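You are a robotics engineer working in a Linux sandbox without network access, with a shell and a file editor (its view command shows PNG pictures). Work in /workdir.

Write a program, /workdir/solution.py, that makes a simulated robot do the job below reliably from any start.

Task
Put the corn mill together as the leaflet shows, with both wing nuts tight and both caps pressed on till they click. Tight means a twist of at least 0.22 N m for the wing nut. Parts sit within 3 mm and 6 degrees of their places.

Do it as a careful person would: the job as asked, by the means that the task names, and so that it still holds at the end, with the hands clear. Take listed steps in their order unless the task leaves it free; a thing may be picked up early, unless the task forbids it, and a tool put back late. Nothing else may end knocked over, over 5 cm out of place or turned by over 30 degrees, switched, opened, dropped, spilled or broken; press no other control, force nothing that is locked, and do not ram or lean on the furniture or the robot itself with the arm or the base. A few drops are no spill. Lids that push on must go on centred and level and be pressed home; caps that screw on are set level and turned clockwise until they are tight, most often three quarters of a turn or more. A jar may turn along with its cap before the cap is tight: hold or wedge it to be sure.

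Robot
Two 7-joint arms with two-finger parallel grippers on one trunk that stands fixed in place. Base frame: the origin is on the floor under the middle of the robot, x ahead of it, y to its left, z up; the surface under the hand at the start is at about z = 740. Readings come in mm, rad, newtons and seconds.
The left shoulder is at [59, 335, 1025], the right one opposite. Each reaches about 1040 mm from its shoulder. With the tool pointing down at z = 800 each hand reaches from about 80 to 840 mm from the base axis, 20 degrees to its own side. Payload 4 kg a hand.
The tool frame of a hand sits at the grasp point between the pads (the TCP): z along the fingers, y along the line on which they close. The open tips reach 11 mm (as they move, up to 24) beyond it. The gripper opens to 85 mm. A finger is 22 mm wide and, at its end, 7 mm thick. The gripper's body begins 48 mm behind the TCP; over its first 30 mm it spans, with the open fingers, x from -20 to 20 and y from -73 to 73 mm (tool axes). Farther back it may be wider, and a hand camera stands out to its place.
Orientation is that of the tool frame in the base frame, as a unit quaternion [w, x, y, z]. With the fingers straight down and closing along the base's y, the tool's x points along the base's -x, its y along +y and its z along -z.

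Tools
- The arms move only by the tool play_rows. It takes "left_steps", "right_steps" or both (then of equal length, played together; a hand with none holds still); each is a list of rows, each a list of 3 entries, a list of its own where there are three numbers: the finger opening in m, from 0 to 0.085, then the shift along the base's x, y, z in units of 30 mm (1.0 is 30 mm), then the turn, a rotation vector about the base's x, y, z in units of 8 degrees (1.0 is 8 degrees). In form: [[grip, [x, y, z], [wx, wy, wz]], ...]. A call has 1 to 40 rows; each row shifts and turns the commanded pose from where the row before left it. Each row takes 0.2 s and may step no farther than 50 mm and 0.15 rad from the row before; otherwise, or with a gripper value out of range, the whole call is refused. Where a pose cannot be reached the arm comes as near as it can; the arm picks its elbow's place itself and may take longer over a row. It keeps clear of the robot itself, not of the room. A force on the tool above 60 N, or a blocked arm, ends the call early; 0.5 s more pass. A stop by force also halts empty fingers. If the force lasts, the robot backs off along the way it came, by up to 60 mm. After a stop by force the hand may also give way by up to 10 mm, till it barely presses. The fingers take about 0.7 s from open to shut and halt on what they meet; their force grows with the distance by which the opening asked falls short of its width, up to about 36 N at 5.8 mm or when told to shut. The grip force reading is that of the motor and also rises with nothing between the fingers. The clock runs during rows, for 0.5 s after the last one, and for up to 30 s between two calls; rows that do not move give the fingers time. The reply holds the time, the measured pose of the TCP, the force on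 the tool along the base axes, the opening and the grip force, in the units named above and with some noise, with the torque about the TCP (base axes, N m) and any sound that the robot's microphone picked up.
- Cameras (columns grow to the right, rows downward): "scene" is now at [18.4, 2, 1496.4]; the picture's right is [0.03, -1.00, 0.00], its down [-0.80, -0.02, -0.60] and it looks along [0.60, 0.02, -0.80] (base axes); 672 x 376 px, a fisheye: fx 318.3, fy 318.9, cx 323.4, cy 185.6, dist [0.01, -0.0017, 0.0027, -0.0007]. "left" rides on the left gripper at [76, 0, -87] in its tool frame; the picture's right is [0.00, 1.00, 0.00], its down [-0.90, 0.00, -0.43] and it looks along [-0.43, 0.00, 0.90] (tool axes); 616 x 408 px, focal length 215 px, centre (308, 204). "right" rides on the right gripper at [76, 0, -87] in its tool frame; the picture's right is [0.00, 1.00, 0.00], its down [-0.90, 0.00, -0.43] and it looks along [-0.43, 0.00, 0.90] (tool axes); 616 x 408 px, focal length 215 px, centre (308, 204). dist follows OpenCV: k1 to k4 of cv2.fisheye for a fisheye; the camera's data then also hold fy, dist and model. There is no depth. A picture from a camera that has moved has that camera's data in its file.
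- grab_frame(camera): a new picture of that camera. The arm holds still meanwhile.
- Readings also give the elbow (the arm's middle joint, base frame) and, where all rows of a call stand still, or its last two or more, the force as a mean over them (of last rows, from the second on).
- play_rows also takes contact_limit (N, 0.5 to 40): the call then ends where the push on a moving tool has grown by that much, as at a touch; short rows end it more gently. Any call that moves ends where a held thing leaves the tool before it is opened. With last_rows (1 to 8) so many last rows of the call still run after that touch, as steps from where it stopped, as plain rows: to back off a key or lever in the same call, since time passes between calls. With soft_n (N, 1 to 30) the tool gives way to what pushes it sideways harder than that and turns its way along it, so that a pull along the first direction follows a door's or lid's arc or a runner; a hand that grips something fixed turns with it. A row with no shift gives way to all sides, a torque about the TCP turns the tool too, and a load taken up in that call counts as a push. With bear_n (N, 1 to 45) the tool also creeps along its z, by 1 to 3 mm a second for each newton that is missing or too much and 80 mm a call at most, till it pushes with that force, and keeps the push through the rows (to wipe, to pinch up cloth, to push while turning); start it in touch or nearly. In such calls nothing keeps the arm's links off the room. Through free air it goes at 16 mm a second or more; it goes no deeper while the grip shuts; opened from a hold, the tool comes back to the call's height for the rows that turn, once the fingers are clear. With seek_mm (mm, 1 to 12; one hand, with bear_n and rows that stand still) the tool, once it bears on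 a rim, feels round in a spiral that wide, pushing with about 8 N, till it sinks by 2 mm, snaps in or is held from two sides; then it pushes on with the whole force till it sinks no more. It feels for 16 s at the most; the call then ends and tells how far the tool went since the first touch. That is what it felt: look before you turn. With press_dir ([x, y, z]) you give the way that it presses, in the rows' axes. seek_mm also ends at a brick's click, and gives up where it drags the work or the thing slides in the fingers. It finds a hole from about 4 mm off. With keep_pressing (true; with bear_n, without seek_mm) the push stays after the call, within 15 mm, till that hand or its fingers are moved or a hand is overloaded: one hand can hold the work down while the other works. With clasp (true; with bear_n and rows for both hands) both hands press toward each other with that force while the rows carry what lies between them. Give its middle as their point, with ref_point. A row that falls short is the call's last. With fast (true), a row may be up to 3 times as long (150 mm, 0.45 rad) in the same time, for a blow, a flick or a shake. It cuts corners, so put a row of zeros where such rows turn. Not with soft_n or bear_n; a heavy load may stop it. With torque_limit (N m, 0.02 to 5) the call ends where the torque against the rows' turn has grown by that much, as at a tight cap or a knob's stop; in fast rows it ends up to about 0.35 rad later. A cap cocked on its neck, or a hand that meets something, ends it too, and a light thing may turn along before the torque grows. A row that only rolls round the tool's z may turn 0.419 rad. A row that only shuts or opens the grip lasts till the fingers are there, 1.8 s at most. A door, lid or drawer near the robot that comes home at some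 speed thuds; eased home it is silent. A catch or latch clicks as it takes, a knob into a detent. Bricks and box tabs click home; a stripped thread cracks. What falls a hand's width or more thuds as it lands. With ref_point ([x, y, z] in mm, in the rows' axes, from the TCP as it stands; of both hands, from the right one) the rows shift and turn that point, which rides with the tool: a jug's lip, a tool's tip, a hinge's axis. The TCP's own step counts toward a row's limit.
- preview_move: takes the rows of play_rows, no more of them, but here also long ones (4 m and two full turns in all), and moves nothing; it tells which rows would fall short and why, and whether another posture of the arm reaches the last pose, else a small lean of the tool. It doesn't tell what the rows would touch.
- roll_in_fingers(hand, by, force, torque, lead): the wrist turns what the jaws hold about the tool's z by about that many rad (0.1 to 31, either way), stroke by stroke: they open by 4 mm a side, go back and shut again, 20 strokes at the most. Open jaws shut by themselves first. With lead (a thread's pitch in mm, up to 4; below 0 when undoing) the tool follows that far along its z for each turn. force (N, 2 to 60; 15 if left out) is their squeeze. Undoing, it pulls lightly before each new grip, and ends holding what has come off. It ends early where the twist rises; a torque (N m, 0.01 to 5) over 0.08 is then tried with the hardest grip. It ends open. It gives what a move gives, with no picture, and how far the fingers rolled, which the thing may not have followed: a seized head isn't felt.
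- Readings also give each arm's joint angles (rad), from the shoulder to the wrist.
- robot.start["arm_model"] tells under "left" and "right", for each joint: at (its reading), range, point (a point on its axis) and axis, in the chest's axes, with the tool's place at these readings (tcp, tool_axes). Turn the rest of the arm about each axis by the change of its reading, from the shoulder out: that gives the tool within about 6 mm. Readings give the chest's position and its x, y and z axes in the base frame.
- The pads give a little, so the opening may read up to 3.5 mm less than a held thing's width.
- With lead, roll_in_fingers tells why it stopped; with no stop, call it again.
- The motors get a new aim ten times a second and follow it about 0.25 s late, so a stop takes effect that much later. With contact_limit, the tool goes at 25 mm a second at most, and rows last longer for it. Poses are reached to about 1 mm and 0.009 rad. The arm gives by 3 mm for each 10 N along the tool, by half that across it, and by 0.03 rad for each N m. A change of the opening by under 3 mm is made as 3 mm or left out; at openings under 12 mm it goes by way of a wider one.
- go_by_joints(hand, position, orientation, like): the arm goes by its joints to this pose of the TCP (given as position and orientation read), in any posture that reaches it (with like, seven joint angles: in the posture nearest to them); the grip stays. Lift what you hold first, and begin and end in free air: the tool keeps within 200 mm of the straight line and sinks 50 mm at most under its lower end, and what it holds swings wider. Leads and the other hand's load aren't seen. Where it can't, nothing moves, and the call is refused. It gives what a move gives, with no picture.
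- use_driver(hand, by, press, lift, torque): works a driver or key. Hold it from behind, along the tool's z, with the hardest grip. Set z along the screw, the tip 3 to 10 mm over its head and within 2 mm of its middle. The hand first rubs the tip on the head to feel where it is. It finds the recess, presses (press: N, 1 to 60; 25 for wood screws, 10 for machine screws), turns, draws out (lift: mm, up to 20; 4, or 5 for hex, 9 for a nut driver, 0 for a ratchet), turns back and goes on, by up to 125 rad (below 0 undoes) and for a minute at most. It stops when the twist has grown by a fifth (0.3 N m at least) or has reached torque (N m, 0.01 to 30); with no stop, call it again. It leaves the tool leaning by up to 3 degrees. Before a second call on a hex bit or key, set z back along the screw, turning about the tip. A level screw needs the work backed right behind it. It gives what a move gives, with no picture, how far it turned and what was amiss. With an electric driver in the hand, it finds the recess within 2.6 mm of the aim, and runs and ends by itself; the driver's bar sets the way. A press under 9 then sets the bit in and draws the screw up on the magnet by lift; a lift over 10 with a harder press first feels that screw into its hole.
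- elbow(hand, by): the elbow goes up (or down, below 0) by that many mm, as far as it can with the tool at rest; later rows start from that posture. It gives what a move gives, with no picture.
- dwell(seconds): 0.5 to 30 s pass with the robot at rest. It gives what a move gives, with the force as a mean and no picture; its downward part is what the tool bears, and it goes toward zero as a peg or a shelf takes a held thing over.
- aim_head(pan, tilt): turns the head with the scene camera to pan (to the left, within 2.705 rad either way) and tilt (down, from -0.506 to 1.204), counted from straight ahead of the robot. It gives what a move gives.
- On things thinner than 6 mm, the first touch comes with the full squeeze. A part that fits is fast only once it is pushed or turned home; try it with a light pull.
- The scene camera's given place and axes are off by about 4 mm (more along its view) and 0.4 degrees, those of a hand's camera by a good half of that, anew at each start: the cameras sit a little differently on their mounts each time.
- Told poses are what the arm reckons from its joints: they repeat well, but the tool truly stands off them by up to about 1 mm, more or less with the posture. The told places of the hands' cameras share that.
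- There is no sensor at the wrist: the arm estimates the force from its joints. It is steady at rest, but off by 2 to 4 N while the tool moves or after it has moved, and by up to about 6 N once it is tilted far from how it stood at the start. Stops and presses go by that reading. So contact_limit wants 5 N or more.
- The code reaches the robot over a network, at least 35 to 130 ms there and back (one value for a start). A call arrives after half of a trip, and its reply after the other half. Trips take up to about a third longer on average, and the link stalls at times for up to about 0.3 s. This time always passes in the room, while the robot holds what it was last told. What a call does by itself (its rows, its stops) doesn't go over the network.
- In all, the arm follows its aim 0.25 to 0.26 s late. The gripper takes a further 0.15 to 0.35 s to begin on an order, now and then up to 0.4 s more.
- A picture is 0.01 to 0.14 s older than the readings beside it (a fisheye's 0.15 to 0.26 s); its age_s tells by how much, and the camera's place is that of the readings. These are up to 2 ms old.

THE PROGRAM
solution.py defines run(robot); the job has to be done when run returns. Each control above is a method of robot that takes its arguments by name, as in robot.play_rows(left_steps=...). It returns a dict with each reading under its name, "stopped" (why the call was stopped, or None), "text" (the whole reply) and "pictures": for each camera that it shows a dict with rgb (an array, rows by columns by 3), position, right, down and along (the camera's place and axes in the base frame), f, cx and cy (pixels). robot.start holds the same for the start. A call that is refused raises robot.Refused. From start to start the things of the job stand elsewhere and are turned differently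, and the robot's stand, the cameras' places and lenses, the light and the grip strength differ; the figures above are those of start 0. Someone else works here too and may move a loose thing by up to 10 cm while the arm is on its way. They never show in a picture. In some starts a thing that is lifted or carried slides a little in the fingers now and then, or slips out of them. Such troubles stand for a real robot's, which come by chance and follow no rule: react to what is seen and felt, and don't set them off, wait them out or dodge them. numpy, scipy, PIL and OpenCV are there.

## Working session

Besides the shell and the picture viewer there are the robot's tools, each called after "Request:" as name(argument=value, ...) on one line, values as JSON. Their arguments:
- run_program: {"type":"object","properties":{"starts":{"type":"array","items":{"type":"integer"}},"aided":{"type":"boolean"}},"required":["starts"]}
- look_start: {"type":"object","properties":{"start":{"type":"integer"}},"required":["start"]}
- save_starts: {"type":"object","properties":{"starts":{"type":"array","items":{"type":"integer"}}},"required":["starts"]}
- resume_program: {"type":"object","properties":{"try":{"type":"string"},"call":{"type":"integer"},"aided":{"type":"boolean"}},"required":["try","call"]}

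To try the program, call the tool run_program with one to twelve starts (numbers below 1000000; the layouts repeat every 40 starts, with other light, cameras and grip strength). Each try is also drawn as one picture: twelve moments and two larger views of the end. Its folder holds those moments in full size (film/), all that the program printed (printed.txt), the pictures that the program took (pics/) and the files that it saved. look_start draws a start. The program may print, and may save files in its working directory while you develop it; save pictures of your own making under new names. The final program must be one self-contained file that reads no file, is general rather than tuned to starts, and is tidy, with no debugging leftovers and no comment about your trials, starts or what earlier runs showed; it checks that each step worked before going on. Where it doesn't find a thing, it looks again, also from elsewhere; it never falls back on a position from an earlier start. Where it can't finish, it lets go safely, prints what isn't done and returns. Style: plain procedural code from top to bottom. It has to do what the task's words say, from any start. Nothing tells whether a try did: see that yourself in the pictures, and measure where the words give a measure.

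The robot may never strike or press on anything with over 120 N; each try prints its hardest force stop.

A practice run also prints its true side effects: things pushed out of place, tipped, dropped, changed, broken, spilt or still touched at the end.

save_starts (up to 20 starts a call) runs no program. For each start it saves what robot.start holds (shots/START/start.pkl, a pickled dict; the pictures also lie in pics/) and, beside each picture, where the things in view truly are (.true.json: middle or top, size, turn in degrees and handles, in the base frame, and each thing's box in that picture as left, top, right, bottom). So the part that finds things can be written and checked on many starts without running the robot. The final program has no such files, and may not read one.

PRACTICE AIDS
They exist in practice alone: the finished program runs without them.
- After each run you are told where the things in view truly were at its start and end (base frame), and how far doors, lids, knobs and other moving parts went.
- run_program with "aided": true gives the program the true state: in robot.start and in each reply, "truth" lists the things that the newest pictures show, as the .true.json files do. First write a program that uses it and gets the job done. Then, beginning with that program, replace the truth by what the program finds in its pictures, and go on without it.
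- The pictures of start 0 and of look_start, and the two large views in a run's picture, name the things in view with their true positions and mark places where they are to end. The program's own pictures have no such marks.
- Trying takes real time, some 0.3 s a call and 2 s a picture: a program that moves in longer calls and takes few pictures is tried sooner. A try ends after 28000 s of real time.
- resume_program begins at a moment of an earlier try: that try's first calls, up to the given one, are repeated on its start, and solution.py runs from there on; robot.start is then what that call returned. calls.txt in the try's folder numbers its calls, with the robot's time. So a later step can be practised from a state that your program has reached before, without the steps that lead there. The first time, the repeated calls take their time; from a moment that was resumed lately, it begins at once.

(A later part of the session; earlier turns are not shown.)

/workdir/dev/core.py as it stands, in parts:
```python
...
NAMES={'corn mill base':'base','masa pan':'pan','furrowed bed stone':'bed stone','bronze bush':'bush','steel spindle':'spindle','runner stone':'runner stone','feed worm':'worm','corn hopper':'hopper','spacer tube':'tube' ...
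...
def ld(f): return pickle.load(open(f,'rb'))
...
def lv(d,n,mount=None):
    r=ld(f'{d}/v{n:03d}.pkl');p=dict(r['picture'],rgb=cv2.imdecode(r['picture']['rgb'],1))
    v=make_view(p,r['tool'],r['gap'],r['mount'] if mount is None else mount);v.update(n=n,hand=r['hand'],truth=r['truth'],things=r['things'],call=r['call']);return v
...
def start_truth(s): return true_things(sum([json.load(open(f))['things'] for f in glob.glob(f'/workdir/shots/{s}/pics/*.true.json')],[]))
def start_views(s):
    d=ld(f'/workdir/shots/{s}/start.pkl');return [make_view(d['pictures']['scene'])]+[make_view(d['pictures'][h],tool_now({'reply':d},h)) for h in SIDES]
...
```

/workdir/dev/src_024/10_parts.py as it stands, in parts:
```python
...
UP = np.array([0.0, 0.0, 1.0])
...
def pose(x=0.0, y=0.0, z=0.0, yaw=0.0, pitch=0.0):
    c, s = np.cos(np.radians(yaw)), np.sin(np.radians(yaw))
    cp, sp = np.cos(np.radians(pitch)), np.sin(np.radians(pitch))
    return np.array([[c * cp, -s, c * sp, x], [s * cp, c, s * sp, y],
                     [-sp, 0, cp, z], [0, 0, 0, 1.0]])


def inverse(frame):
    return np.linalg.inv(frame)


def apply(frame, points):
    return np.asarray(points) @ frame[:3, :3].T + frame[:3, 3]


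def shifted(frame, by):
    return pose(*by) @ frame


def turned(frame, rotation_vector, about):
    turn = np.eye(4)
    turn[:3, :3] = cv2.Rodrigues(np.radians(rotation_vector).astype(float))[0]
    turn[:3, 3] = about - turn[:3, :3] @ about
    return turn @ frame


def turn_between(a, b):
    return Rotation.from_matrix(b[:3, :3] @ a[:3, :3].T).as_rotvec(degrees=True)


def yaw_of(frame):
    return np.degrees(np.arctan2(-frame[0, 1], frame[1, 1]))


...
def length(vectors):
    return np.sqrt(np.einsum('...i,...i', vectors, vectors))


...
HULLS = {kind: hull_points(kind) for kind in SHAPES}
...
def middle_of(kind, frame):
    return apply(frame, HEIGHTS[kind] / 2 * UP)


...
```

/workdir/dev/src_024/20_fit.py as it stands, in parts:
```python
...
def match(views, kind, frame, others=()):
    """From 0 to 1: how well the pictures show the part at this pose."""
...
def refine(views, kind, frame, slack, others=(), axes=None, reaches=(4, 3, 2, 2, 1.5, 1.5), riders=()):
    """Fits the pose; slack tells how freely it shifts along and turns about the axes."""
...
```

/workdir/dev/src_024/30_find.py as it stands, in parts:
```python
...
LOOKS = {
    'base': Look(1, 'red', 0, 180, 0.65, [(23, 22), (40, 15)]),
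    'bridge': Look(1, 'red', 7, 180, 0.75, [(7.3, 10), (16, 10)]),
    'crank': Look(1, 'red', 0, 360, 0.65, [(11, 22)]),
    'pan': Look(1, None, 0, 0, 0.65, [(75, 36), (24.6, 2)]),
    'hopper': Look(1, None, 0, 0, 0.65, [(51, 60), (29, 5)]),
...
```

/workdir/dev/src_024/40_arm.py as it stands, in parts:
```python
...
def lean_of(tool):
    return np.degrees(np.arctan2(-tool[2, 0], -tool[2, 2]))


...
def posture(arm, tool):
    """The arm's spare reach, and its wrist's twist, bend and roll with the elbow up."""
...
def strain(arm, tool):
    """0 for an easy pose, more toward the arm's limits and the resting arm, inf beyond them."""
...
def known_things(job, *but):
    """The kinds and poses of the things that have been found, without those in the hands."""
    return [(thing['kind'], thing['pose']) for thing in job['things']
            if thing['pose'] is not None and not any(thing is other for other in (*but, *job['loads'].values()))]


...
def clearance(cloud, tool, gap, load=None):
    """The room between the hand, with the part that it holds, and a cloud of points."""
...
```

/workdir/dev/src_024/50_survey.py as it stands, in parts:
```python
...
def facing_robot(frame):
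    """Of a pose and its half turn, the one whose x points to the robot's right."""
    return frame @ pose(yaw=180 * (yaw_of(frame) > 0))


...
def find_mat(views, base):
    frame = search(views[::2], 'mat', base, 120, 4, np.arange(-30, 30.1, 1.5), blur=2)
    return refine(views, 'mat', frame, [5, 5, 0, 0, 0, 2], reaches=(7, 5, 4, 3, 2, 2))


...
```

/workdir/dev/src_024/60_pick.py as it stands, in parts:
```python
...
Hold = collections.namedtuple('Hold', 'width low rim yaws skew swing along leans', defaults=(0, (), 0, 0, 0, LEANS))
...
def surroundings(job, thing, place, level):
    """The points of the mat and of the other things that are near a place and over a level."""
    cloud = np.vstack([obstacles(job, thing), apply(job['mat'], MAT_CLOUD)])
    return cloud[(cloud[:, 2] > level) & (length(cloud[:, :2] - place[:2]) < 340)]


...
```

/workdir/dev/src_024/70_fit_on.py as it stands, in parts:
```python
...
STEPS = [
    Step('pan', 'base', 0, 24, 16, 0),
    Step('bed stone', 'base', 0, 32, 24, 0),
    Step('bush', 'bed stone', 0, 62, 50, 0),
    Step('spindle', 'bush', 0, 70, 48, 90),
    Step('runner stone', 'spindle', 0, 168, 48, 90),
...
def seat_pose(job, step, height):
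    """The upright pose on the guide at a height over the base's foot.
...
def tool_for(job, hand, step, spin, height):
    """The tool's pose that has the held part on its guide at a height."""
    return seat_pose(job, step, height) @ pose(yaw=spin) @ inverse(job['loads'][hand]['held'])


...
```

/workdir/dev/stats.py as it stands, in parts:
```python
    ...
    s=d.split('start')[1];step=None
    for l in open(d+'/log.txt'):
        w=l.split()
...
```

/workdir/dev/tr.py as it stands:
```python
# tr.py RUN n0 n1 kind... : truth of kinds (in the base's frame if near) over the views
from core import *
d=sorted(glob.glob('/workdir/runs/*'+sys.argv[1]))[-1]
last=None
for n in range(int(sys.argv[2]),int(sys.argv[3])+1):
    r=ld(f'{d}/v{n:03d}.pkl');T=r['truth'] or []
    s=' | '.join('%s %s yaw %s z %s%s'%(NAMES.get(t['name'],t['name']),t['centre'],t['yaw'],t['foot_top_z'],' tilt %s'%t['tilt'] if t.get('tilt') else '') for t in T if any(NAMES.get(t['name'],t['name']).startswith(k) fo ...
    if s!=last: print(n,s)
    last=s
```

View /tmp/m.png

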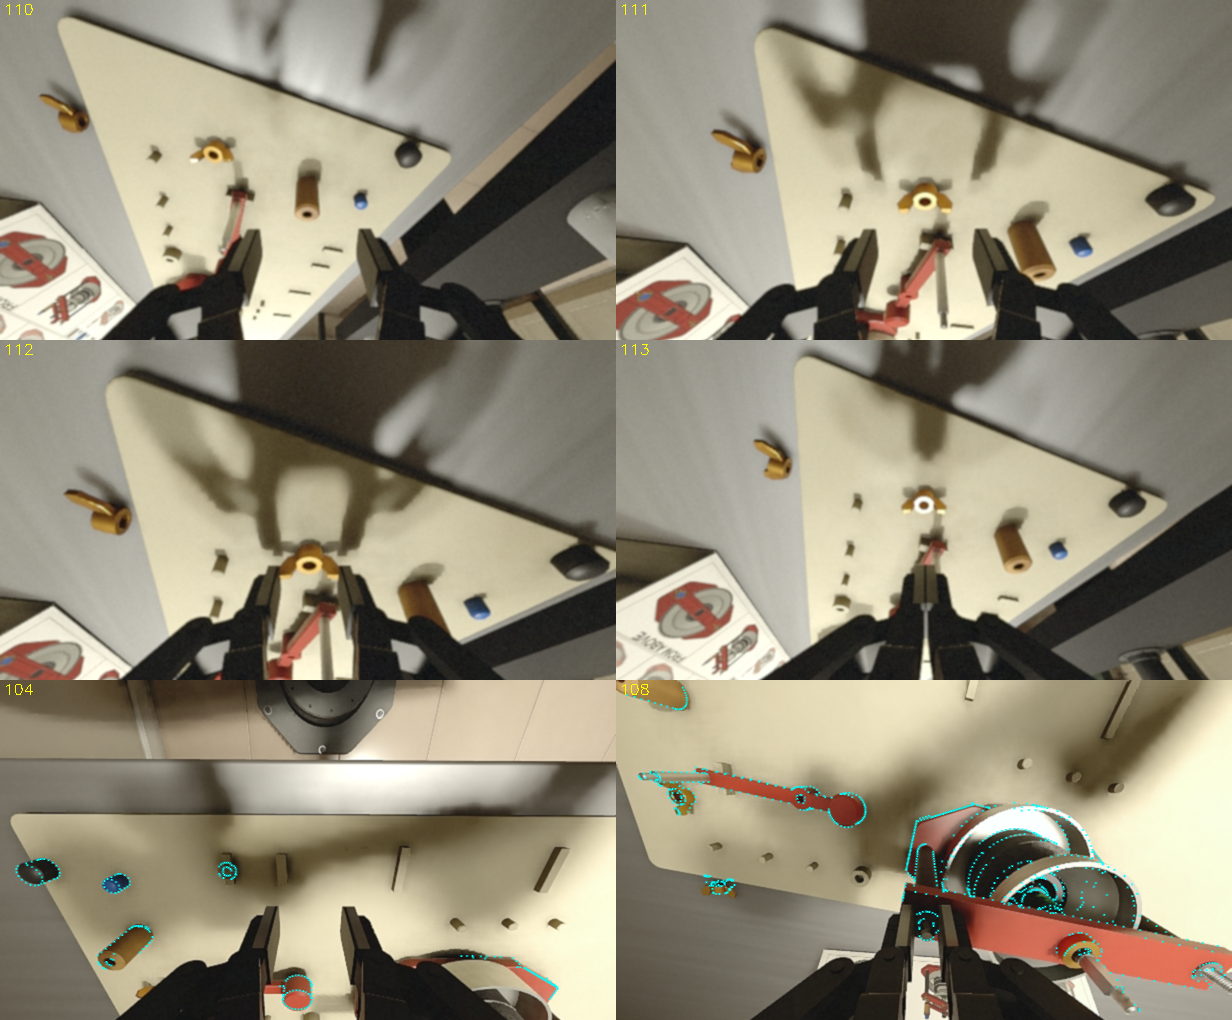

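```bash
cd /workdir/dev; grep -H "tight path" ../runs/024*/log.txt | sed -E 's/..\/runs\/024_//; s/\/log.txt//; s/([0-9]\.[0-9])[0-9]+/\1/g' | sort | uniq -c | cut -c1-100; W=190 ./st 024_start3 4 14; cat > /tmp/e.py <<'E'
import sys;sys.path.insert(0,'/workdir/dev')
from core import *
job=ld('/workdir/runs/024_start3/ck4h.pkl')[0]
for t in job['things']:
    if 'hold' in t: t['hold']=Hold(*t['hold'])
hand=job['at work'];thing=job['loads'][hand];step=STEPS[4];seat=seat_pose(job,step,step.seat)
cloud = surroundings(job, thing, seat[:3, 3], seat[2, 3] + max(thing['hold'].low, 1));arm=job['arms'][hand]
for spin in (0,90,180,270):
  for sw in (-14,0,14):
    tool=turned(tool_for(job,hand,step,spin,step.seat),sw*UP,seat[:3,3])
    print(spin,sw,round(lean_of(tool),1),strain(arm,tool),strain(arm,shifted(tool,164*UP)),np.round(posture(arm,tool)),min(clearance(cloud, shifted(tool, up * UP), gap) for gap in (55,67) for up in (0, 25, 60)))
E
python3 /tmp/e.py; cat t4.py; cat stats.py | head -30
```

```text
      1 start16:   tight path -0.4 [-6.3, 35.0] 1100
      1 start16:   tight path -14 [21.4, 12.3] 1052
      1 start16:   tight path -19.9 [35.0, 11.6] 974.4
      1 start16:   tight path -22.4 [11.7, 11.5] 977.4
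      1 start16:   tight path -22.4 [25.5, 11.5] 976.5
      1 start16:   tight path -22.4 [3.8, 11.5] 957.1
      1 start16:   tight path -29.3 [30.6, 12.4] 937.7
      1 start16:   tight path -31.3 [28.0, 12.4] 960.9
      1 start16:   tight path -31.9 [27.3, 12.5] 935.2
      1 start16:   tight path -33.4 [31.4, 12.5] 936.4
== step 4 runner stone call 110 t 217.7
   measured base 42 [ 0.03 -0.04 0. ] <643.1 62.8 750.0 yaw -89.2> 0.76
   lean [41, 42] [-1.86 0.27] 0.3724 0.2868
   plan runner stone 6.257 (left 55 195 38 0 75) <643.1 62.8 798.0 yaw -178.7>
   sight runner stone [43] 1.19 [0.78] <458.8 428.9 750.0 yaw 77.4> [-0.04 -0.47 0. ]
      askew runner stone 1.146 1.176 1.094 <458.5 428.4 749.4 yaw 77.1 tilt 0.5>
   sight runner stone [43, 44] 1.15 [0.78 0.71] <458.6 428.8 750.0 yaw 77.3> [-0.16 -0.1 0. ]
   gripped runner stone 45 54.1 moved [ 0.08 -0.28 0. ] held [25.2 0.01 40.71] 0.67
== step 4h runner stone call 125 t 251.8
TROUBLE the runner stone sits badly in the fingers 46
   load 47 slide 0 gain 0 
   measured base 49 [-0.43 -0.58 0. ] <642.7 62.2 750.0 yaw -88.9> 0.69
   lean [48, 49] [-1.33 0.27] 0.3348 0.291
   plan runner stone 5.885 (left 55 195 38 0 75) <642.7 62.2 798.0 yaw -178.5>
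0 -14 38.2 inf inf [-21.  46. 117. -60.] -8.606374911231114
0 0 38.2 inf inf [-54.  42. 123. -48.] -6.680935364504762
0 14 38.2 inf inf [-80.  35. 127. -36.] -12.420207039230718
90 -14 38.2 inf inf [-94.   2. 130.  26.] 12.025862797808784
90 0 38.2 inf inf [-73.   9. 126.  40.] 11.641601842628155
90 14 38.2 inf inf [-45.  15. 121.  52.] 9.381264529147643
180 -14 38.2 0.0 0.0 [145.  31.  51.  80.] -8.606374911231114
180 0 38.2 0.07808517891517125 0.0 [191.  37.  36.  85.] -6.680935364504876
180 14 38.2 inf 0.0 [231.  44.  21.  91.] -12.420207039230775
270 -14 38.2 inf 0.0 [254.  86.  34. -71.] 10.45203692172629
270 0 38.2 0.0 0.0 [220.  75.  45. -69.] 10.261129511514866
270 14 38.2 0.0 0.0 [177.  66.  57. -66.] 9.3812645291477
# t4.py RUN... : plans all steps offline from a run's survey
from core import *
class R: pass
def sim_job(r):
    f='/workdir/runs/%s/ck0.pkl'%r
    old=ld(f)[0] if os.path.exists(f) and not os.path.exists('/tmp/job_%s.pkl'%r) else ld('/tmp/job_%s.pkl'%r)
    job=dict(old)
    for a in job['arms'].values(): a.setdefault('neighbour',np.zeros((0,3)))
    for t in job['things']: t.update({'misses':[],'confirmed':False,'last place':None})
    choose_rests(job);return job
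if __name__=='__main__':
  import core
  for s in sys.argv[1:]:
    job=sim_job(s);out=[];t0=time.time()
    def pk(job,t,g): out.append('[%s %s lean %d'%(t['kind'][:5],g.hand[0],g.lean));job['_']=t;job['_g']=inverse(t['pose'])@grasp_pose(t['kind'],t['pose'],g);return True
    def sd(job,h,goal): job['_']['pose']=goal;out.append('-> %d roll %d]'%(lean_of(goal@job['_g']),roll_of(goal)))
    core.pick=pk;core.set_down=sd
    for st in STEPS:
        for _ in range(4):
            c,p,t=min([(*plan_fitting(job,t,st),t) for t in things_of(job,st.kind) if not t['fitted']],key=lambda a:a[0])
            if p: break
            try: rearrange(job,t)
            except Trouble: break
        if not p or c>5.5: out.append(st.kind[:5]+(':NONE' if not p else ':%s%d/%.0f'%(p.hand[0],p.lean,c)))
        if p: job['at work']=p[0]
        t['pose']=seat_pose(job,st,st.seat);t['fitted']=True
        if st.kind in('wing nut',)+CAPS:
            try: out.append('%d'%length(easiest_slant(job,apply(t['pose'],15*UP))[1]))
            except Trouble: out.append('X')
    print(s,job['base']['pose'][:2,3].round(),' '.join(out),round(time.time()-t0),'s',flush=True)
# stats.py PREFIX : per step, the heights at which lowering stopped (s = sought), and the true offset at hover
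from core import *
rows={}
for d in sorted(glob.glob(f'/workdir/runs/{sys.argv[1]}*')):
    s=d.split('start')[1];step=None
    for l in open(d+'/log.txt'):
        w=l.split()
        if l.startswith('== step'): step=int(w[2].rstrip('h'));r=rows.setdefault(step,{}).setdefault(s,[])
        elif l.startswith('   lower'): r.append('%.0f'%(float(w[3])-STEPS[step].seat))
        elif l.startswith('   sought'): r.append('s%.0f'%(float(w[1])-STEPS[step].seat))
        elif l.startswith('TROUBLE'): r.append('T')
        elif l.startswith('   missed'): r.append('M')
        elif l.startswith('   load') and float(w[3])>2.2: r.append('slide%.0f'%float(w[3]))
for k in sorted(rows):
    easy=[v[0] for v in rows[k].values() if len(v)==1]
    print(k,STEPS[k].kind,'easy',','.join(easy),'|',' ; '.join(s+': '+' '.join(v[:12]) for s,v in rows[k].items() if len(v)!=1))
```

```bash
cd /workdir/dev; export OMP_NUM_THREADS=1; cat > /tmp/e.py <<'E'
import sys;sys.path.insert(0,'/workdir/dev')
from core import *
for s in range(20):
    V=start_views(s);b=facing_robot([f for k,f in start_truth(s) if k=='base'][0]);t=time.time()
    m=find_mat(V,b);ref=None
    for d in sorted(glob.glob(f'/workdir/runs/*_start{s}')):
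        try: ref=ld(d+'/ck0.pkl')[0]['mat']
        except Exception: pass
    for f in glob.glob(f'/tmp/job_*_start{s}.pkl'): ref=ld(f)['mat']
    print(s,(inverse(b)@m)[:2,3],round(yaw_of(inverse(b)@m),1),None if ref is None else ((inverse(ref)@m)[:2,3],round(yaw_of(inverse(ref)@m),1)),round(time.time()-t,1))
E
python3 /tmp/e.py; ls /tmp/job_*; cat t5.py
```

```text
0 [  3.26 -39.54] -0.2 (array([  2.56, -40.08]), np.float64(-0.1)) 2.5
1 [1.35 1.56] 0.3 (array([1.43, 2.06]), np.float64(0.1)) 1.7
2 [3.29 1.45] 0.1 (array([2.15, 1.47]), np.float64(0.3)) 1.6
3 [ -1.43 -42.27] 1.4 (array([ -1.13, -43.06]), np.float64(1.5)) 2.2
4 [ 7.52 -1.87] -0.3 (array([ 6.39, -1.74]), np.float64(-0.2)) 1.6
5 [0.36 0.35] -0.0 (array([0.6 , 0.82]), np.float64(0.1)) 1.6
6 [ 0.08 -2.84] 0.5 (array([-0.58, -2.22]), np.float64(0.1)) 1.7
7 [ 0.82 -2.82] -0.2 (array([ 0.89, -2.1 ]), np.float64(0.0)) 1.7
8 [ -3.83 -41.69] -9.2 (array([ 1.44, -0.5 ]), np.float64(-0.1)) 1.6
9 [  1.28 -39.61] -0.8 (array([  2.01, -40.79]), np.float64(-0.4)) 1.5
10 [  0.3  -38.68] 0.3 (array([ -0.05, -39.06]), np.float64(-0.0)) 1.5
11 [ -0.72 -38.8 ] 0.1 (array([ -1.32, -38.12]), np.float64(0.1)) 1.8
12 [1.47 0.14] 0.4 None 1.5
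13 [-13.01 -30.1 ] -5.0 (array([4.13, 0.02]), np.float64(-0.1)) 1.8
14 [  1.89 -47.61] 0.7 None 1.8
15 [-2.04  2.64] 0.0 None 1.9
16 [  0.74 -36.36] -0.3 (array([  1.01, -36.04]), np.float64(-0.0)) 1.9
17 [3.29 2.86] 0.0 None 1.7
18 [  5.63 -51.73] 0.1 None 1.8
19 [ 19.05 -90.01] 5.7 (array([  2.06, -39.77]), np.float64(-2.4)) 1.8
/tmp/job_020_start10.pkl
/tmp/job_020_start6.pkl
/tmp/job_021_start3.pkl
/tmp/job_023_start16.pkl
/tmp/job_023_start6.pkl
# t5.py RUNDIR... : replays the survey offline
from core import *
import core,resource;np.set_printoptions(legacy='1.25')
class R: pass
def replay(d):
    s=int(d.split('start')[-1])%40;r=R();r.start=ld(f'/workdir/shots/{s if s<20 else 0}/start.pkl');job=new_job(r);n=[0]
    def la(job,hand,*a,**k):
        v=lv(d,n[0]+1,job['mounts'][hand])
        if v['hand']!=hand: return []
        n[0]+=1;return [v]
    core.look_at=la;core.find_base=lambda job,views: lv(d,1)['things'][0]['pose']
    T=true_things(sum([ld(f'{d}/v{i:03d}.pkl')['truth'] or [] for i in range(1,17)],[]))
    t=time.time();survey(job);out=[]
    for th in job['things']:
        tr=[f for k,f in T if k==th['kind']]
        if th['pose'] is None: out.append(th['kind']+':MISSING')
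        elif len(tr)<LOOKS[th['kind']].count and not any(length((f-th['pose'])[:3,3])<4 for f in tr): out.append('%s?%.2f'%(th['kind'],max(a[3] for a in L if a[0]=='   try' and a[1]==th['kind'] and length((a[4]-th['pose'])[:3,3])<1)))
        else:
            e=min(((th['pose']-f)[:3,3] for f in tr),key=length)
            if length(e)>3: out.append('%s:%s'%(th['kind'],e.round()))
    if os.environ.get('V'): print([(a[1][:4],a[3]) for a in L if a[0]=='   try' and a[1] in os.environ['V']])
    print(d[-8:],' '.join(out),round(time.time()-t),'s',resource.getrusage(0).ru_maxrss//1024,'MB',flush=True);L.clear();return job
if __name__=='__main__':
    print(resource.getrusage(0).ru_maxrss//1024)
    for a in sys.argv[1:]: replay(sorted(glob.glob('/workdir/runs/*'+a))[-1])
```

```bash
cd /workdir/dev; python3 stats.py 024 | cut -c1-260; W=170 ./st 024_start6 18 26;  python3 tr.py 024_start6 185 194 blue crank | cut -c1-200
```

```text
0 pan easy 2,1,0,1 | 0: T 1 ; 1: -4 slide4 ; 10: T 0 ; 16: -4 slide4 ; 2: -4 slide4 ; 3: -4 slide4 ; 7: M 0 ; 9: -2 slide6 s-2
1 bed stone easy 0 | 0: 9 9 ; 1: 9 9 ; 10: 7 7 ; 11: 9 9 ; 16: 6 6 ; 2: 9 9 ; 3: 9 8 ; 4: 9 9 ; 6: 8 8 ; 7: 9 9 ; 8: 9 9
2 bush easy 0,-0,0,-0,0,0,-1,0,0,0 | 10: slide3 0 ; 2: T T T T T
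3 spindle easy 0,-0,0,0,0,0,-0,-0,0 | 7: slide6 0 ; 9: slide5 -0
4 runner stone easy -0,-0,0,-0,2,-0,-0,-0,-0,-0 | 3: T T T T T
5 worm easy -0,-1,-0,-0,-1,0,-0 | 0: slide5 -2 slide6 ; 1: -1 slide2 ; 8: -1 slide2
6 hopper easy -0,0,-0,-0,-0,0 | 0: 16 14 1 ; 4: 14 13 s10 11 s11 11 s12 8 8 slide2 s7 7 ; 7: -1 slide3 ; 8: 12 12 s-2
7 tube easy 1,0,-0,0,0,-0,0,0,-0 | 16: -0 slide6
8 tube easy 3,-0,0,-0,-0,-0,0 | 16: slide2 0 slide2 ; 4: -0 slide4 ; 7: 0 slide5
9 bridge easy -0,0,0,-0,0,-0,0 | 1: 8 -0 ; 10: 19 15 15 s0 ; 8: T T T T T
10 bush easy -1,-0,0,0,0,-0,0,0 | 1: -0 s-12 -6 s-20 -11 s-20 -11 s-20 T 0
11 washer easy 4,4,5,5,5,5,4,4 | 10: 16 5
12 washer easy 5,5,5,4,4 | 0: 17 17 s5 ; 1: 4 slide6 ; 16: 5 slide5 ; 4: slide2 5
13 wing nut easy -0,-0,-0,-0,-0,-0,-0 | 10: T T T T T ; 6: T M -0
14 wing nut easy -0,-0,-0,0,-0,-0,3,0 | 
15 crank easy 0,0,-0,-0,-0,0,-0 | 1: slide4 -0
16 black cap easy 1,2,1,1 | 0: 10 10 s1 ; 16: T T -0 T T T ; 7: slide4 2 ; 9: 8 1
17 grip easy -2,-2,-4,-3 | 4: 40 -2 ; 6: 25 -2 ; 9: 42 42 s-6
18 blue cap easy -1,-1,-1,-1,-0 | 6: 6 6 6 6 5 5 5 5 5 5 5 5 ; 7: -2 -6 T -1
== step 18 blue cap call 640 t 1297
   measured base 184 [0.62 0.23 0. ] <495.6 91.0 750.0 yaw -87.4> 0.6
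   measured crank 184 [ 0.38 0.89 -0.02] <-0.7 0.6 159.4 yaw -1.0 tilt 0.2> 0.52
   plan blue cap 3.989 (right 14.4 77.41 -10 0 34.4) <498.9 1.9 976.0 yaw 2.6>
   sight blue cap [185] 1.12 [0.82] <448.8 -304.2 750.0> [0.15 0.09 0. ]
      askew blue cap 1.139 1.15 0.6044 <449.0 -304.4 749.6 yaw -0.0 tilt 1.7>
   sight blue cap [185, 186] 1.14 [0.81 0.85] <448.9 -304.3 750.0> [ 0.12 -0.11 0. ]
   gripped blue cap 187 14.8 moved [-0.71 0.09 -0. ] held [-5.76 -0.25 27.21] 0.24
== step 18h blue cap call 655 t 1332
   load 189 slide -1.5 gain 0.01 
   measured base 189 [-0.65 -0.47 0. ] <494.9 90.6 750.0 yaw -87.5> 0.62
   measured crank 189 [ 1. 0.67 -0.14] <-1.3 0.7 159.3 yaw -0.6 tilt 0.5> 0.27
    #661 1341 r cont=9 [ 499.7 -0.3 1010. ] yaw 79.7 F [-0.1 -1.2 1.5] Tz 0.08 gap 14.8 | STOP10: force
   lower 226 -> 232.2 [ 1.23 -1.67]
    #662 1343 r cont=9 [ 499.8 -0.5 1009.3] yaw 80.0 F [ 0.2 -2.4 1.4] Tz 0.13 gap 14.8 | STOP7: force
   lower 226 -> 231.5 [ 1.24 -1.86]
   load 190 slide -2.5 gain 0.03 
    #666 1347 r cont=9 [ 500.6 0.5 1009.3] yaw 80.0 F [-0.2 0.2 0.5] Tz 0.34 gap 14.8 | STOP10: force
   lower 226 -> 231.5 [ 2.08 -0.83]
    #667 1349 r cont=9 [ 501. 0.5 1009.3] yaw 79.7 F [-0.5 -0.6 0. ] Tz 0.33 gap 14.8 | STOP8: force
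   lower 226 -> 231.5 [ 2.51 -0.75]
    #670 1353 r cont=9 [ 498.6 2.7 1009. ] yaw 80.1 F [-0.9 -1.3 -0.2] Tz 0.27 gap 14.8 | STOP9: force
   lower 226 -> 231.2 [0.05 1.42]
    #671 1356 r cont=9 [ 498.8 2.6 1008.9] yaw 79.7 F [-0.3 -0.2 -0.2] Tz 0.3 gap 14.8 | STOP8: force
   lower 226 -> 231.1 [0.2 1.4]
    #674 1360 r cont=9 [ 497.7 1.1 1009. ] yaw 80.0 F [-0.3 0.5 -1.2] Tz 0.29 gap 14.8 | STOP12: force
185 crank [497.0, 73.0, 948.0] yaw -88.0 z [910.0, 986.0]
190 crank [497.0, 73.0, 947.0] yaw -88.0 z [907.0, 987.0] tilt 2
191 crank [497.0, 72.0, 947.0] yaw -87.0 z [908.0, 987.0] tilt 1
192 crank [497.0, 72.0, 947.0] yaw -87.0 z [908.0, 986.0] tilt 1
```

```bash
cd /workdir/dev; python3 vw.py 024_start6 185:blue 186:blue 187:blue+ 188:blue 189:blue 190:blue 188:grip 189:grip+ 191:blue; W=170 ./st 024_start6 18 70 | grep -E "lower|sought|load|thud" | tail -22; W=150 ./st 024_start4 6 40 | grep -v "#"; python3 tr.py 024_start4 56 64 hopper runner | cut -c1-200
```

```text
   load 189 slide -1.5 gain 0.01 
   lower 226 -> 232.2 [ 1.23 -1.67]
   lower 226 -> 231.5 [ 1.24 -1.86]
   load 190 slide -2.5 gain 0.03 
   lower 226 -> 231.5 [ 2.08 -0.83]
   lower 226 -> 231.5 [ 2.51 -0.75]
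   lower 226 -> 231.2 [0.05 1.42]
   lower 226 -> 231.1 [0.2 1.4]
   lower 226 -> 231.2 [-0.67 -0.32]
   lower 226 -> 231.1 [-0.83 -0.23]
   lower 226 -> 231.1 [ 0.13 -1.21]
   lower 226 -> 231.1 [-0.07 -1.14]
   lower 226 -> 230.9 [2.14 0.47]
   lower 226 -> 230.9 [2.39 0.48]
   lower 226 -> 221.4 [1.26 3.31]
    #687 1381 r  [499.8 4.5 999.4] yaw 80.1 F [ 0.2 -1.4 -2.4] Tz 0.08 gap 26.6 | heard: thud
== step 6 hopper call 159 t 331
   plan hopper 7.852 (left 4.5 257.8 30 1 24.5) <461.6 149.5 822.0 yaw 17.7>
   sight hopper [57] 0.95 [0.62] <292.5 331.7 750.0> [0.52 1.74 0. ]
      askew hopper 0.9089 1.033 2.343 <292.7 330.9 751.2 yaw -0.0 tilt 1.2>
   sight hopper [57, 58] 0.91 [0.62 0.56] <292.7 331.8 750.0> [0.17 0.13 0. ]
   gripped hopper 59 5.1 moved [ 0.81 -0.24 -0.26] held [ 28.37 -50. 66.05] 0.37
== step 6h hopper call 168 t 350.4
   load 60 slide -2 gain 0.01 
   measured base 60 [-0.15 -0.83 0. ] <462.5 148.4 750.0 yaw -87.2> 0.65
   measured runner stone 60 [ 0.38 -0.21 0. ] <-0.0 -0.6 48.0 yaw 90.6> 0.62
   lower 72 -> 85.6 [-0.94 -0.42]
   lower 72 -> 85.1 [-0.53 -0.37]
   load 61 slide 1 gain 0 
   sought 82.3 [ 1.62 -1. ]
   lower 72 -> 82.8 [ 0.07 -1.3 ]
   load 62 slide 0.5 gain 0 
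   sought 83.3 [-1.33 -2.96]
   lower 72 -> 83.4 [-1.35 -3.1 ]
   load 63 slide 0 gain 0 
   sought 83.7 [-5.4 -4.06]
   load 64 slide -5 gain 0.18 SLID
   measured base 64 [-0.01 -0. 0. ] <462.5 148.4 750.0 yaw -87.1> 0.65
   measured runner stone 64 [-1.05 2.46 0. ] <-2.6 -1.6 48.0 yaw 90.6> 0.55
   lower 72 -> 80.1 [0.97 0.46]
   lower 72 -> 80.3 [ 0.45 -0.05]
   load 65 slide 2.5 gain 0.05 
   sought 78.7 [ 0.7 -3.34]
   lower 72 -> 78.6 [ 1.19 -2.67]
   load 66 slide 5 gain 0.2 SLID
56 runner stone [462.0, 149.0, 817.0] yaw -177.0 z [798.0, 836.0] | hopper [292.0, 331.0, 780.0] yaw 60.0 z [750.0, 810.0]
59 runner stone [462.0, 149.0, 817.0] yaw -177.0 z [798.0, 836.0] | hopper [292.0, 333.0, 782.0] yaw 58.0 z [749.0, 815.0] tilt 2
60 runner stone [462.0, 149.0, 817.0] yaw -177.0 z [798.0, 836.0] | hopper [462.0, 148.0, 993.0] yaw 173.0 z [959.0, 1027.0] tilt 3
61 runner stone [462.0, 149.0, 817.0] yaw -177.0 z [798.0, 836.0] | hopper [462.0, 146.0, 868.0] yaw 173.0 z [832.0, 905.0] tilt 5
62 runner stone [462.0, 151.0, 817.0] yaw -180.0 z [798.0, 836.0] | hopper [464.0, 144.0, 870.0] yaw 175.0 z [827.0, 913.0] tilt 11
63 runner stone [461.0, 151.0, 817.0] yaw -180.0 z [798.0, 836.0] | hopper [463.0, 143.0, 871.0] yaw 175.0 z [827.0, 914.0] tilt 11
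64 runner stone [461.0, 151.0, 817.0] yaw -180.0 z [798.0, 836.0] | hopper [465.0, 147.0, 995.0] yaw 175.0 z [957.0, 1032.0] tilt 7
```

View /tmp/m.png

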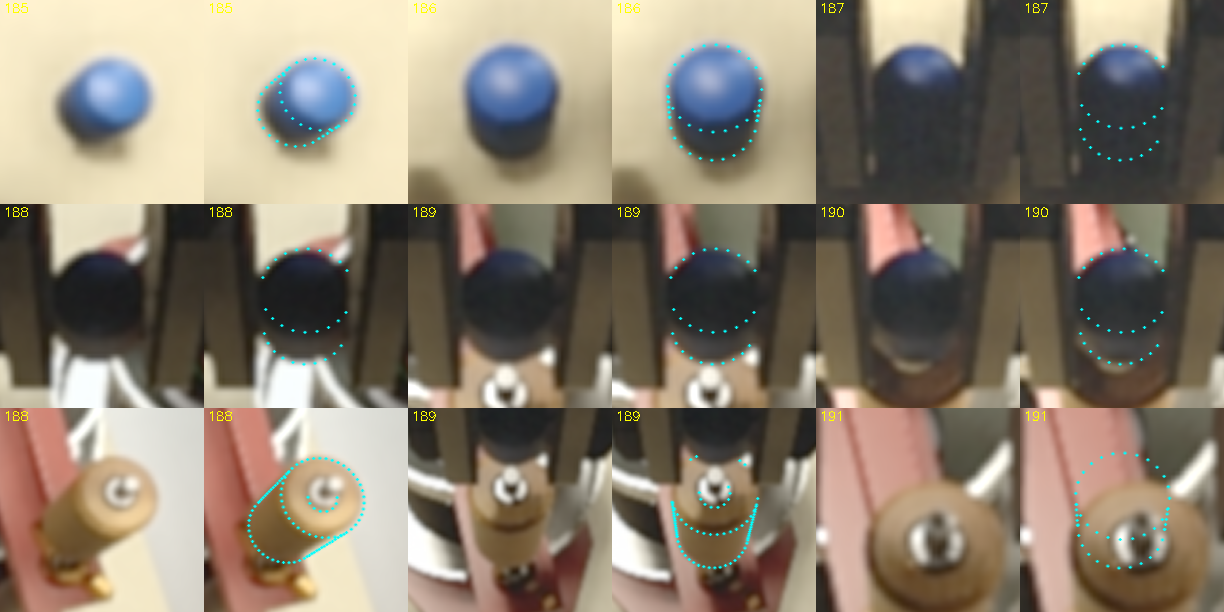

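```bash
cd /workdir/dev; export OMP_NUM_THREADS=1; cat > /tmp/e.py <<'E'
import sys;sys.path.insert(0,'/workdir/dev')
from core import *
ims=[]
for st,kind in ((6,'hopper'),(0,'pan')):
  for d in sorted(glob.glob('/workdir/runs/024*')):
    if not os.path.exists(f'{d}/ck{st}h.pkl'): continue
    job,_,_,n=ld(f'{d}/ck{st}h.pkl');v=lv(d,n+1);th=job['loads'][job['at work']];f=v['tool']@th['held'];o=known_things(job)
    axes=pose(*apply(v['tool'],[0,0,18]),yaw_of(v['tool']))
    g=refine([v],kind,f,[.3,.1,.5,3,3,0],o,axes,(6,5,4,3,2,2,1.5))
    t=[t for t in v['truth'] if NAMES.get(t['name'])==kind][0]
    print(d[-7:],kind,'gap',v['gap'],'lean',round(lean_of(v['tool'])),'true tilt',t['tilt'],'est',(axes[:3,:3].T@turn_between(f,g))[:2],'foot shift',(g-f)[:3,3],'err before',middle_of(kind,f)-t['centre'],'after',middle_of(kind,g)-t['centre'],'%.2f %.2f'%(match([v],kind,f,o),match([v],kind,g,o)))
E
python3 /tmp/e.py
```

```text
_start0 hopper gap 4.0 lean -30 true tilt 0 est [ 0.9  -1.29] foot shift [-0.44 -1.74  0.93] err before [0.85 0.12 0.11] after [ 0.52 -0.8   1.03] 0.51 0.66
_start1 hopper gap 3.6 lean 30 true tilt 1 est [-1.71 -0.99] foot shift [ 1.7  -0.12  0.9 ] err before [ 1.12 -0.08 -1.19] after [ 1.79 -0.35 -0.31] 0.45 0.57
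start10 hopper gap 4.3 lean 30 true tilt 2 est [-1.12 -0.41] foot shift [0.9  0.64 0.11] err before [-0.96  1.47 -0.96] after [-0.35  1.55 -0.85] 0.39 0.52
start11 hopper gap 4.1 lean 30 true tilt 2 est [-1.86 -0.52] foot shift [1.75 0.16 0.68] err before [-0.72  1.41 -1.49] after [ 0.06  1.26 -0.83] 0.37 0.55
start16 hopper gap 6.1 lean 30 true tilt 2 est [ 1.8  -0.51] foot shift [0.64 1.61 1.15] err before [ 0.2   0.53 -0.66] after [0.46 1.24 0.47] 0.31 0.53
_start4 hopper gap 5.1 lean 30 true tilt 1 est [ 1.04 -0.68] foot shift [ 1.03 -0.41  1.02] err before [-0.59 -0.78 -0.68] after [-0.07 -0.79  0.34] 0.47 0.55
_start6 hopper gap 5.5 lean 30 true tilt 3 est [-1.97 -0.76] foot shift [1.89 0.3  1.16] err before [-0.47  0.31 -1.95] after [ 0.36  0.3  -0.8 ] 0.38 0.55
_start7 hopper gap 4.8 lean -30 true tilt 1 est [ 0.49 -1.91] foot shift [-0.32  2.06  0.59] err before [-0.76 -0.8  -0.13] after [-0.89  0.24  0.44] 0.59 0.74
_start8 hopper gap 5.6 lean -30 true tilt 3 est [ 1.84 -0.43] foot shift [-1.87  0.51  1.48] err before [ 1.85 -1.33 -2.74] after [ 0.96 -0.88 -1.28] 0.45 0.57
_start9 hopper gap 5.2 lean 30 true tilt 1 est [ 0.63 -0.77] foot shift [ 0.54 -0.35 -0.07] err before [-0.08 -1.35  0.21] after [ 0.5  -1.19  0.14] 0.37 0.62
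_start0 pan gap 5.2 lean 0 true tilt 3 est [ 1.21 -1.33] foot shift [ 0.24  1.67 -1.02] err before [ 0.43 -1.36  3.81] after [ 0.86 -0.22  2.78] 0.38 0.55
_start1 pan gap 3.6 lean 0 true tilt 3 est [-0.67  0.98] foot shift [ 0.64 -0.87 -1.33] err before [-2.87  3.1   3.1 ] after [-2.55  2.43  1.77] 0.24 0.41
start10 pan gap 3.3 lean 0 true tilt 3 est [ 0.8 -0.9] foot shift [-0.22  0.02 -0.5 ] err before [ 0.28 -0.19  2.5 ] after [ 0.15 -0.53  2.  ] 0.45 0.54
start11 pan gap 5.6 lean 0 true tilt 3 est [ 1.08 -1.26] foot shift [-0.08  0.72 -1.05] err before [0.07 0.89 2.93] after [0.14 1.12 1.88] 0.43 0.57
start16 pan gap 3.2 lean 0 true tilt 3 est [ 1.53 -1.63] foot shift [-0.43  0.28 -1.81] err before [1.38 1.43 3.87] after [1.15 1.04 2.05] 0.33 0.58
_start2 pan gap 4.5 lean 0 true tilt 3 est [1.2  0.04] foot shift [ 0.12  1.19 -1.21] err before [-0.24 -1.7   3.27] after [ 0.22 -0.66  2.06] 0.24 0.51
_start3 pan gap 3.8 lean 0 true tilt 3 est [0.53 1.12] foot shift [-0.62 -0.7  -1.25] err before [1.75 2.21 3.4 ] after [1.44 1.74 2.15] 0.20 0.34
_start4 pan gap 5.1 lean 0 true tilt 3 est [ 0.77 -1.99] foot shift [-0.15 -1.18 -1.17] err before [-0.8   0.3   2.88] after [-0.91 -0.21  1.71] 0.42 0.58
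_start6 pan gap 3.3 lean 0 true tilt 3 est [-0.91 -2.67] foot shift [-0.38  1.28 -0.82] err before [ 0.96 -3.93  2.42] after [ 0.74 -3.53  1.58] 0.27 0.39
_start7 pan gap 4.8 lean 0 true tilt 3 est [ 1.01 -1.13] foot shift [-0.24  0.14 -0.72] err before [0.67 0.93 2.97] after [0.57 0.61 2.25] 0.44 0.58
_start8 pan gap 3.2 lean 0 true tilt 3 est [ 0.13 -1.48] foot shift [ 0.07  0.75 -0.23] err before [ 0.45 -4.35  3.24] after [ 0.49 -4.06  3.01] 0.19 0.22
_start9 pan gap 3.2 lean 0 true tilt 3 est [-0.54 -0.32] foot shift [ 0.18  0.07 -0.88] err before [-2.19  0.4   3.59] after [-2.12  0.31  2.71] 0.17 0.21
```

```bash
cd /workdir/dev; export OMP_NUM_THREADS=1; cat > /tmp/e.py <<'E'
import sys;sys.path.insert(0,'/workdir/dev')
from core import *
np.set_printoptions(precision=1)
for st in (0,6,1,4,9,15):
  kind=STEPS[st].kind;R=[]
  for d in sorted(glob.glob('/workdir/runs/024*')):
    if not os.path.exists(f'{d}/ck{st}h.pkl'): continue
    job,_,_,n=ld(f'{d}/ck{st}h.pkl');v=lv(d,n+1);th=job['loads'][job['at work']];f=v['tool']@th['held'];o=known_things(job)
    axes=pose(*apply(v['tool'],[0,0,18]),yaw_of(v['tool']))
    g=refine([v],kind,f,[2,.2,1,3,3,2*bool(LOOKS[kind].period)],o,axes,(8,7,6,5,4,3,3,2,2))
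    t=[t for t in v['truth'] if NAMES.get(t['name'])==kind]
    if not t: continue
    t=t[0]
    def c(f): h=HULLS[kind];return apply(f,(h.max(0)+h.min(0))/2)
    R.append((t['tilt'],length(turn_between(f,g)[:2]),length((c(f)-t['centre'])[:2]),length((c(g)-t['centre'])[:2]),(c(f)-t['centre'])[2],(c(g)-t['centre'])[2],10*match([v],kind,f,o),10*match([v],kind,g,o)))
  print(kind)
  for name,r in zip(('tilt','est','xy0','xy1','z0','z1','m0','m1'),np.array(R).T): print(' ',name,r)
E
python3 /tmp/e.py
```

```text
pan
  tilt [3. 3. 3. 3. 3. 3. 3. 3. 3. 3. 3. 3.]
  est [2.4 0.3 2.4 2.1 2.8 1.8 1.5 2.9 2.2 2.4 2.  0.9]
  xy0 [1.4 4.2 0.3 0.9 2.  1.7 2.8 0.9 4.  1.1 4.4 2.2]
  xy1 [1.  2.7 0.8 1.2 1.5 0.5 0.8 0.9 1.1 0.6 1.1 2. ]
  z0 [3.8 3.1 2.5 2.9 3.9 3.3 3.4 2.9 2.4 3.  3.2 3.6]
  z1 [2.3 1.2 1.7 1.7 1.9 1.5 1.7 1.7 1.5 1.5 1.4 1.7]
  m0 [3.8 2.4 4.5 4.3 3.3 2.4 2.  4.2 2.7 4.4 1.9 1.7]
  m1 [6.1 4.7 5.9 6.  6.  5.7 5.2 6.3 6.1 6.5 5.2 2.5]
hopper
  tilt [0. 1. 2. 2. 2. 1. 3. 1. 3. 1.]
  est [1.  2.  2.5 2.4 2.8 1.4 2.8 1.6 3.2 0.9]
  xy0 [0.9 1.1 1.8 1.6 0.6 1.  0.6 1.1 2.3 1.4]
  xy1 [0.8 1.6 1.  0.2 1.5 0.5 1.1 0.7 0.5 0.7]
  z0 [ 0.1 -1.2 -1.  -1.5 -0.7 -0.7 -1.9 -0.1 -2.7  0.2]
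  z1 [ 1.4 -0.1 -0.1  0.4  0.1  1.5  0.8  0.7  1.2  0.4]
  m0 [5.1 4.5 3.9 3.7 3.1 4.7 3.8 5.9 4.5 3.7]
  m1 [6.6 5.9 6.1 6.8 5.9 6.7 6.6 7.5 8.6 6.4]
bed stone
  tilt [0. 0. 0. 0. 0. 0. 0. 0. 0. 0. 0. 0.]
  est [1.1 1.3 0.7 0.6 0.7 0.5 1.2 1.4 0.8 0.7 0.2 0.6]
  xy0 [0.6 1.2 1.6 0.4 0.3 0.6 0.1 0.6 0.3 1.  0.7 0.7]
  xy1 [0.7 0.8 1.3 0.5 0.5 0.7 0.6 0.6 0.2 0.6 0.9 0.8]
  z0 [ 0.3 -0.2  0.4  0.4 -0.   0.2 -0.1  0.6 -0.3 -0.3 -0.2 -0.2]
  z1 [ 0.3  0.3 -0.1  0.4  0.2 -0.1 -0.1  0.4 -0.1 -0.1 -0.4 -0.1]
  m0 [4.9 4.8 5.4 5.8 5.1 5.1 4.9 5.  5.1 5.5 4.9 4.8]
  m1 [5.7 5.3 5.8 5.8 5.3 5.3 5.5 5.4 5.4 5.8 5.4 5.3]
runner stone
  tilt [0. 0. 0. 0. 0. 0. 2. 0. 0. 0. 0.]
  est [0.3 0.5 0.6 0.4 0.5 0.8 0.9 0.2 0.1 0.2 0.1]
  xy0 [0.8 1.3 0.8 0.2 2.2 0.6 1.2 0.3 0.7 0.4 0.4]
  xy1 [1.3 1.  0.6 0.7 2.  0.7 0.5 0.3 1.2 0.4 1.2]
  z0 [-0.3 -0.2  0.7  0.2  0.3 -0.1  3.2  0.2 -0.3 -0.4 -0.5]
  z1 [-0.6 -0.2  1.  -0.2  0.1 -0.3 -0.2  0.1 -0.4 -0.4 -0.3]
  m0 [6.1 6.3 7.3 6.5 5.7 6.5 1.4 6.4 6.6 6.4 5.4]
  m1 [6.4 6.3 7.5 6.7 6.  6.9 5.5 6.5 6.6 6.6 6.4]
bridge
  tilt [0. 0. 0. 0. 0. 0. 0. 0. 0.]
  est [0.2 0.8 1.  0.7 3.1 0.7 2.  0.7 0.4]
  xy0 [0.6 1.  1.2 0.7 1.3 0.9 0.3 0.9 0.6]
  xy1 [0.7 0.6 0.7 0.9 1.3 1.  0.2 0.7 0.4]
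  z0 [ 0.3 -0.2 -0.2 -0.4 -0.2  0.2 -0.3  0.2  0. ]
  z1 [ 0.7 -0.  -0.2 -0.5 -0.3 -0.2 -0.7  1.   0.1]
  m0 [6.6 6.7 6.4 6.5 5.9 5.9 6.5 6.2 6.3]
  m1 [6.7 7.  6.9 6.8 6.3 6.  6.6 6.7 7. ]
crank
  tilt [0. 0. 0. 0. 0. 0. 0. 0.]
  est [1.4 2.  1.5 0.3 1.5 0.1 0.8 1.7]
  xy0 [1.6 0.5 0.2 0.9 0.3 0.6 0.6 0.5]
  xy1 [1.1 0.6 0.1 0.8 0.1 0.4 0.5 0.5]
  z0 [ 0.6 -0.9  0.4 -0.4 -0.1 -0.7  0.   0.1]
  z1 [ 0.3  0.2  0.9  0.2  0.6 -0.5 -0.4  0.8]
  m0 [8.1 5.5 5.8 4.6 5.8 5.  5.5 6.2]
  m1 [8.  5.8 5.8 5.  6.4 5.3 5.8 6.5]
```

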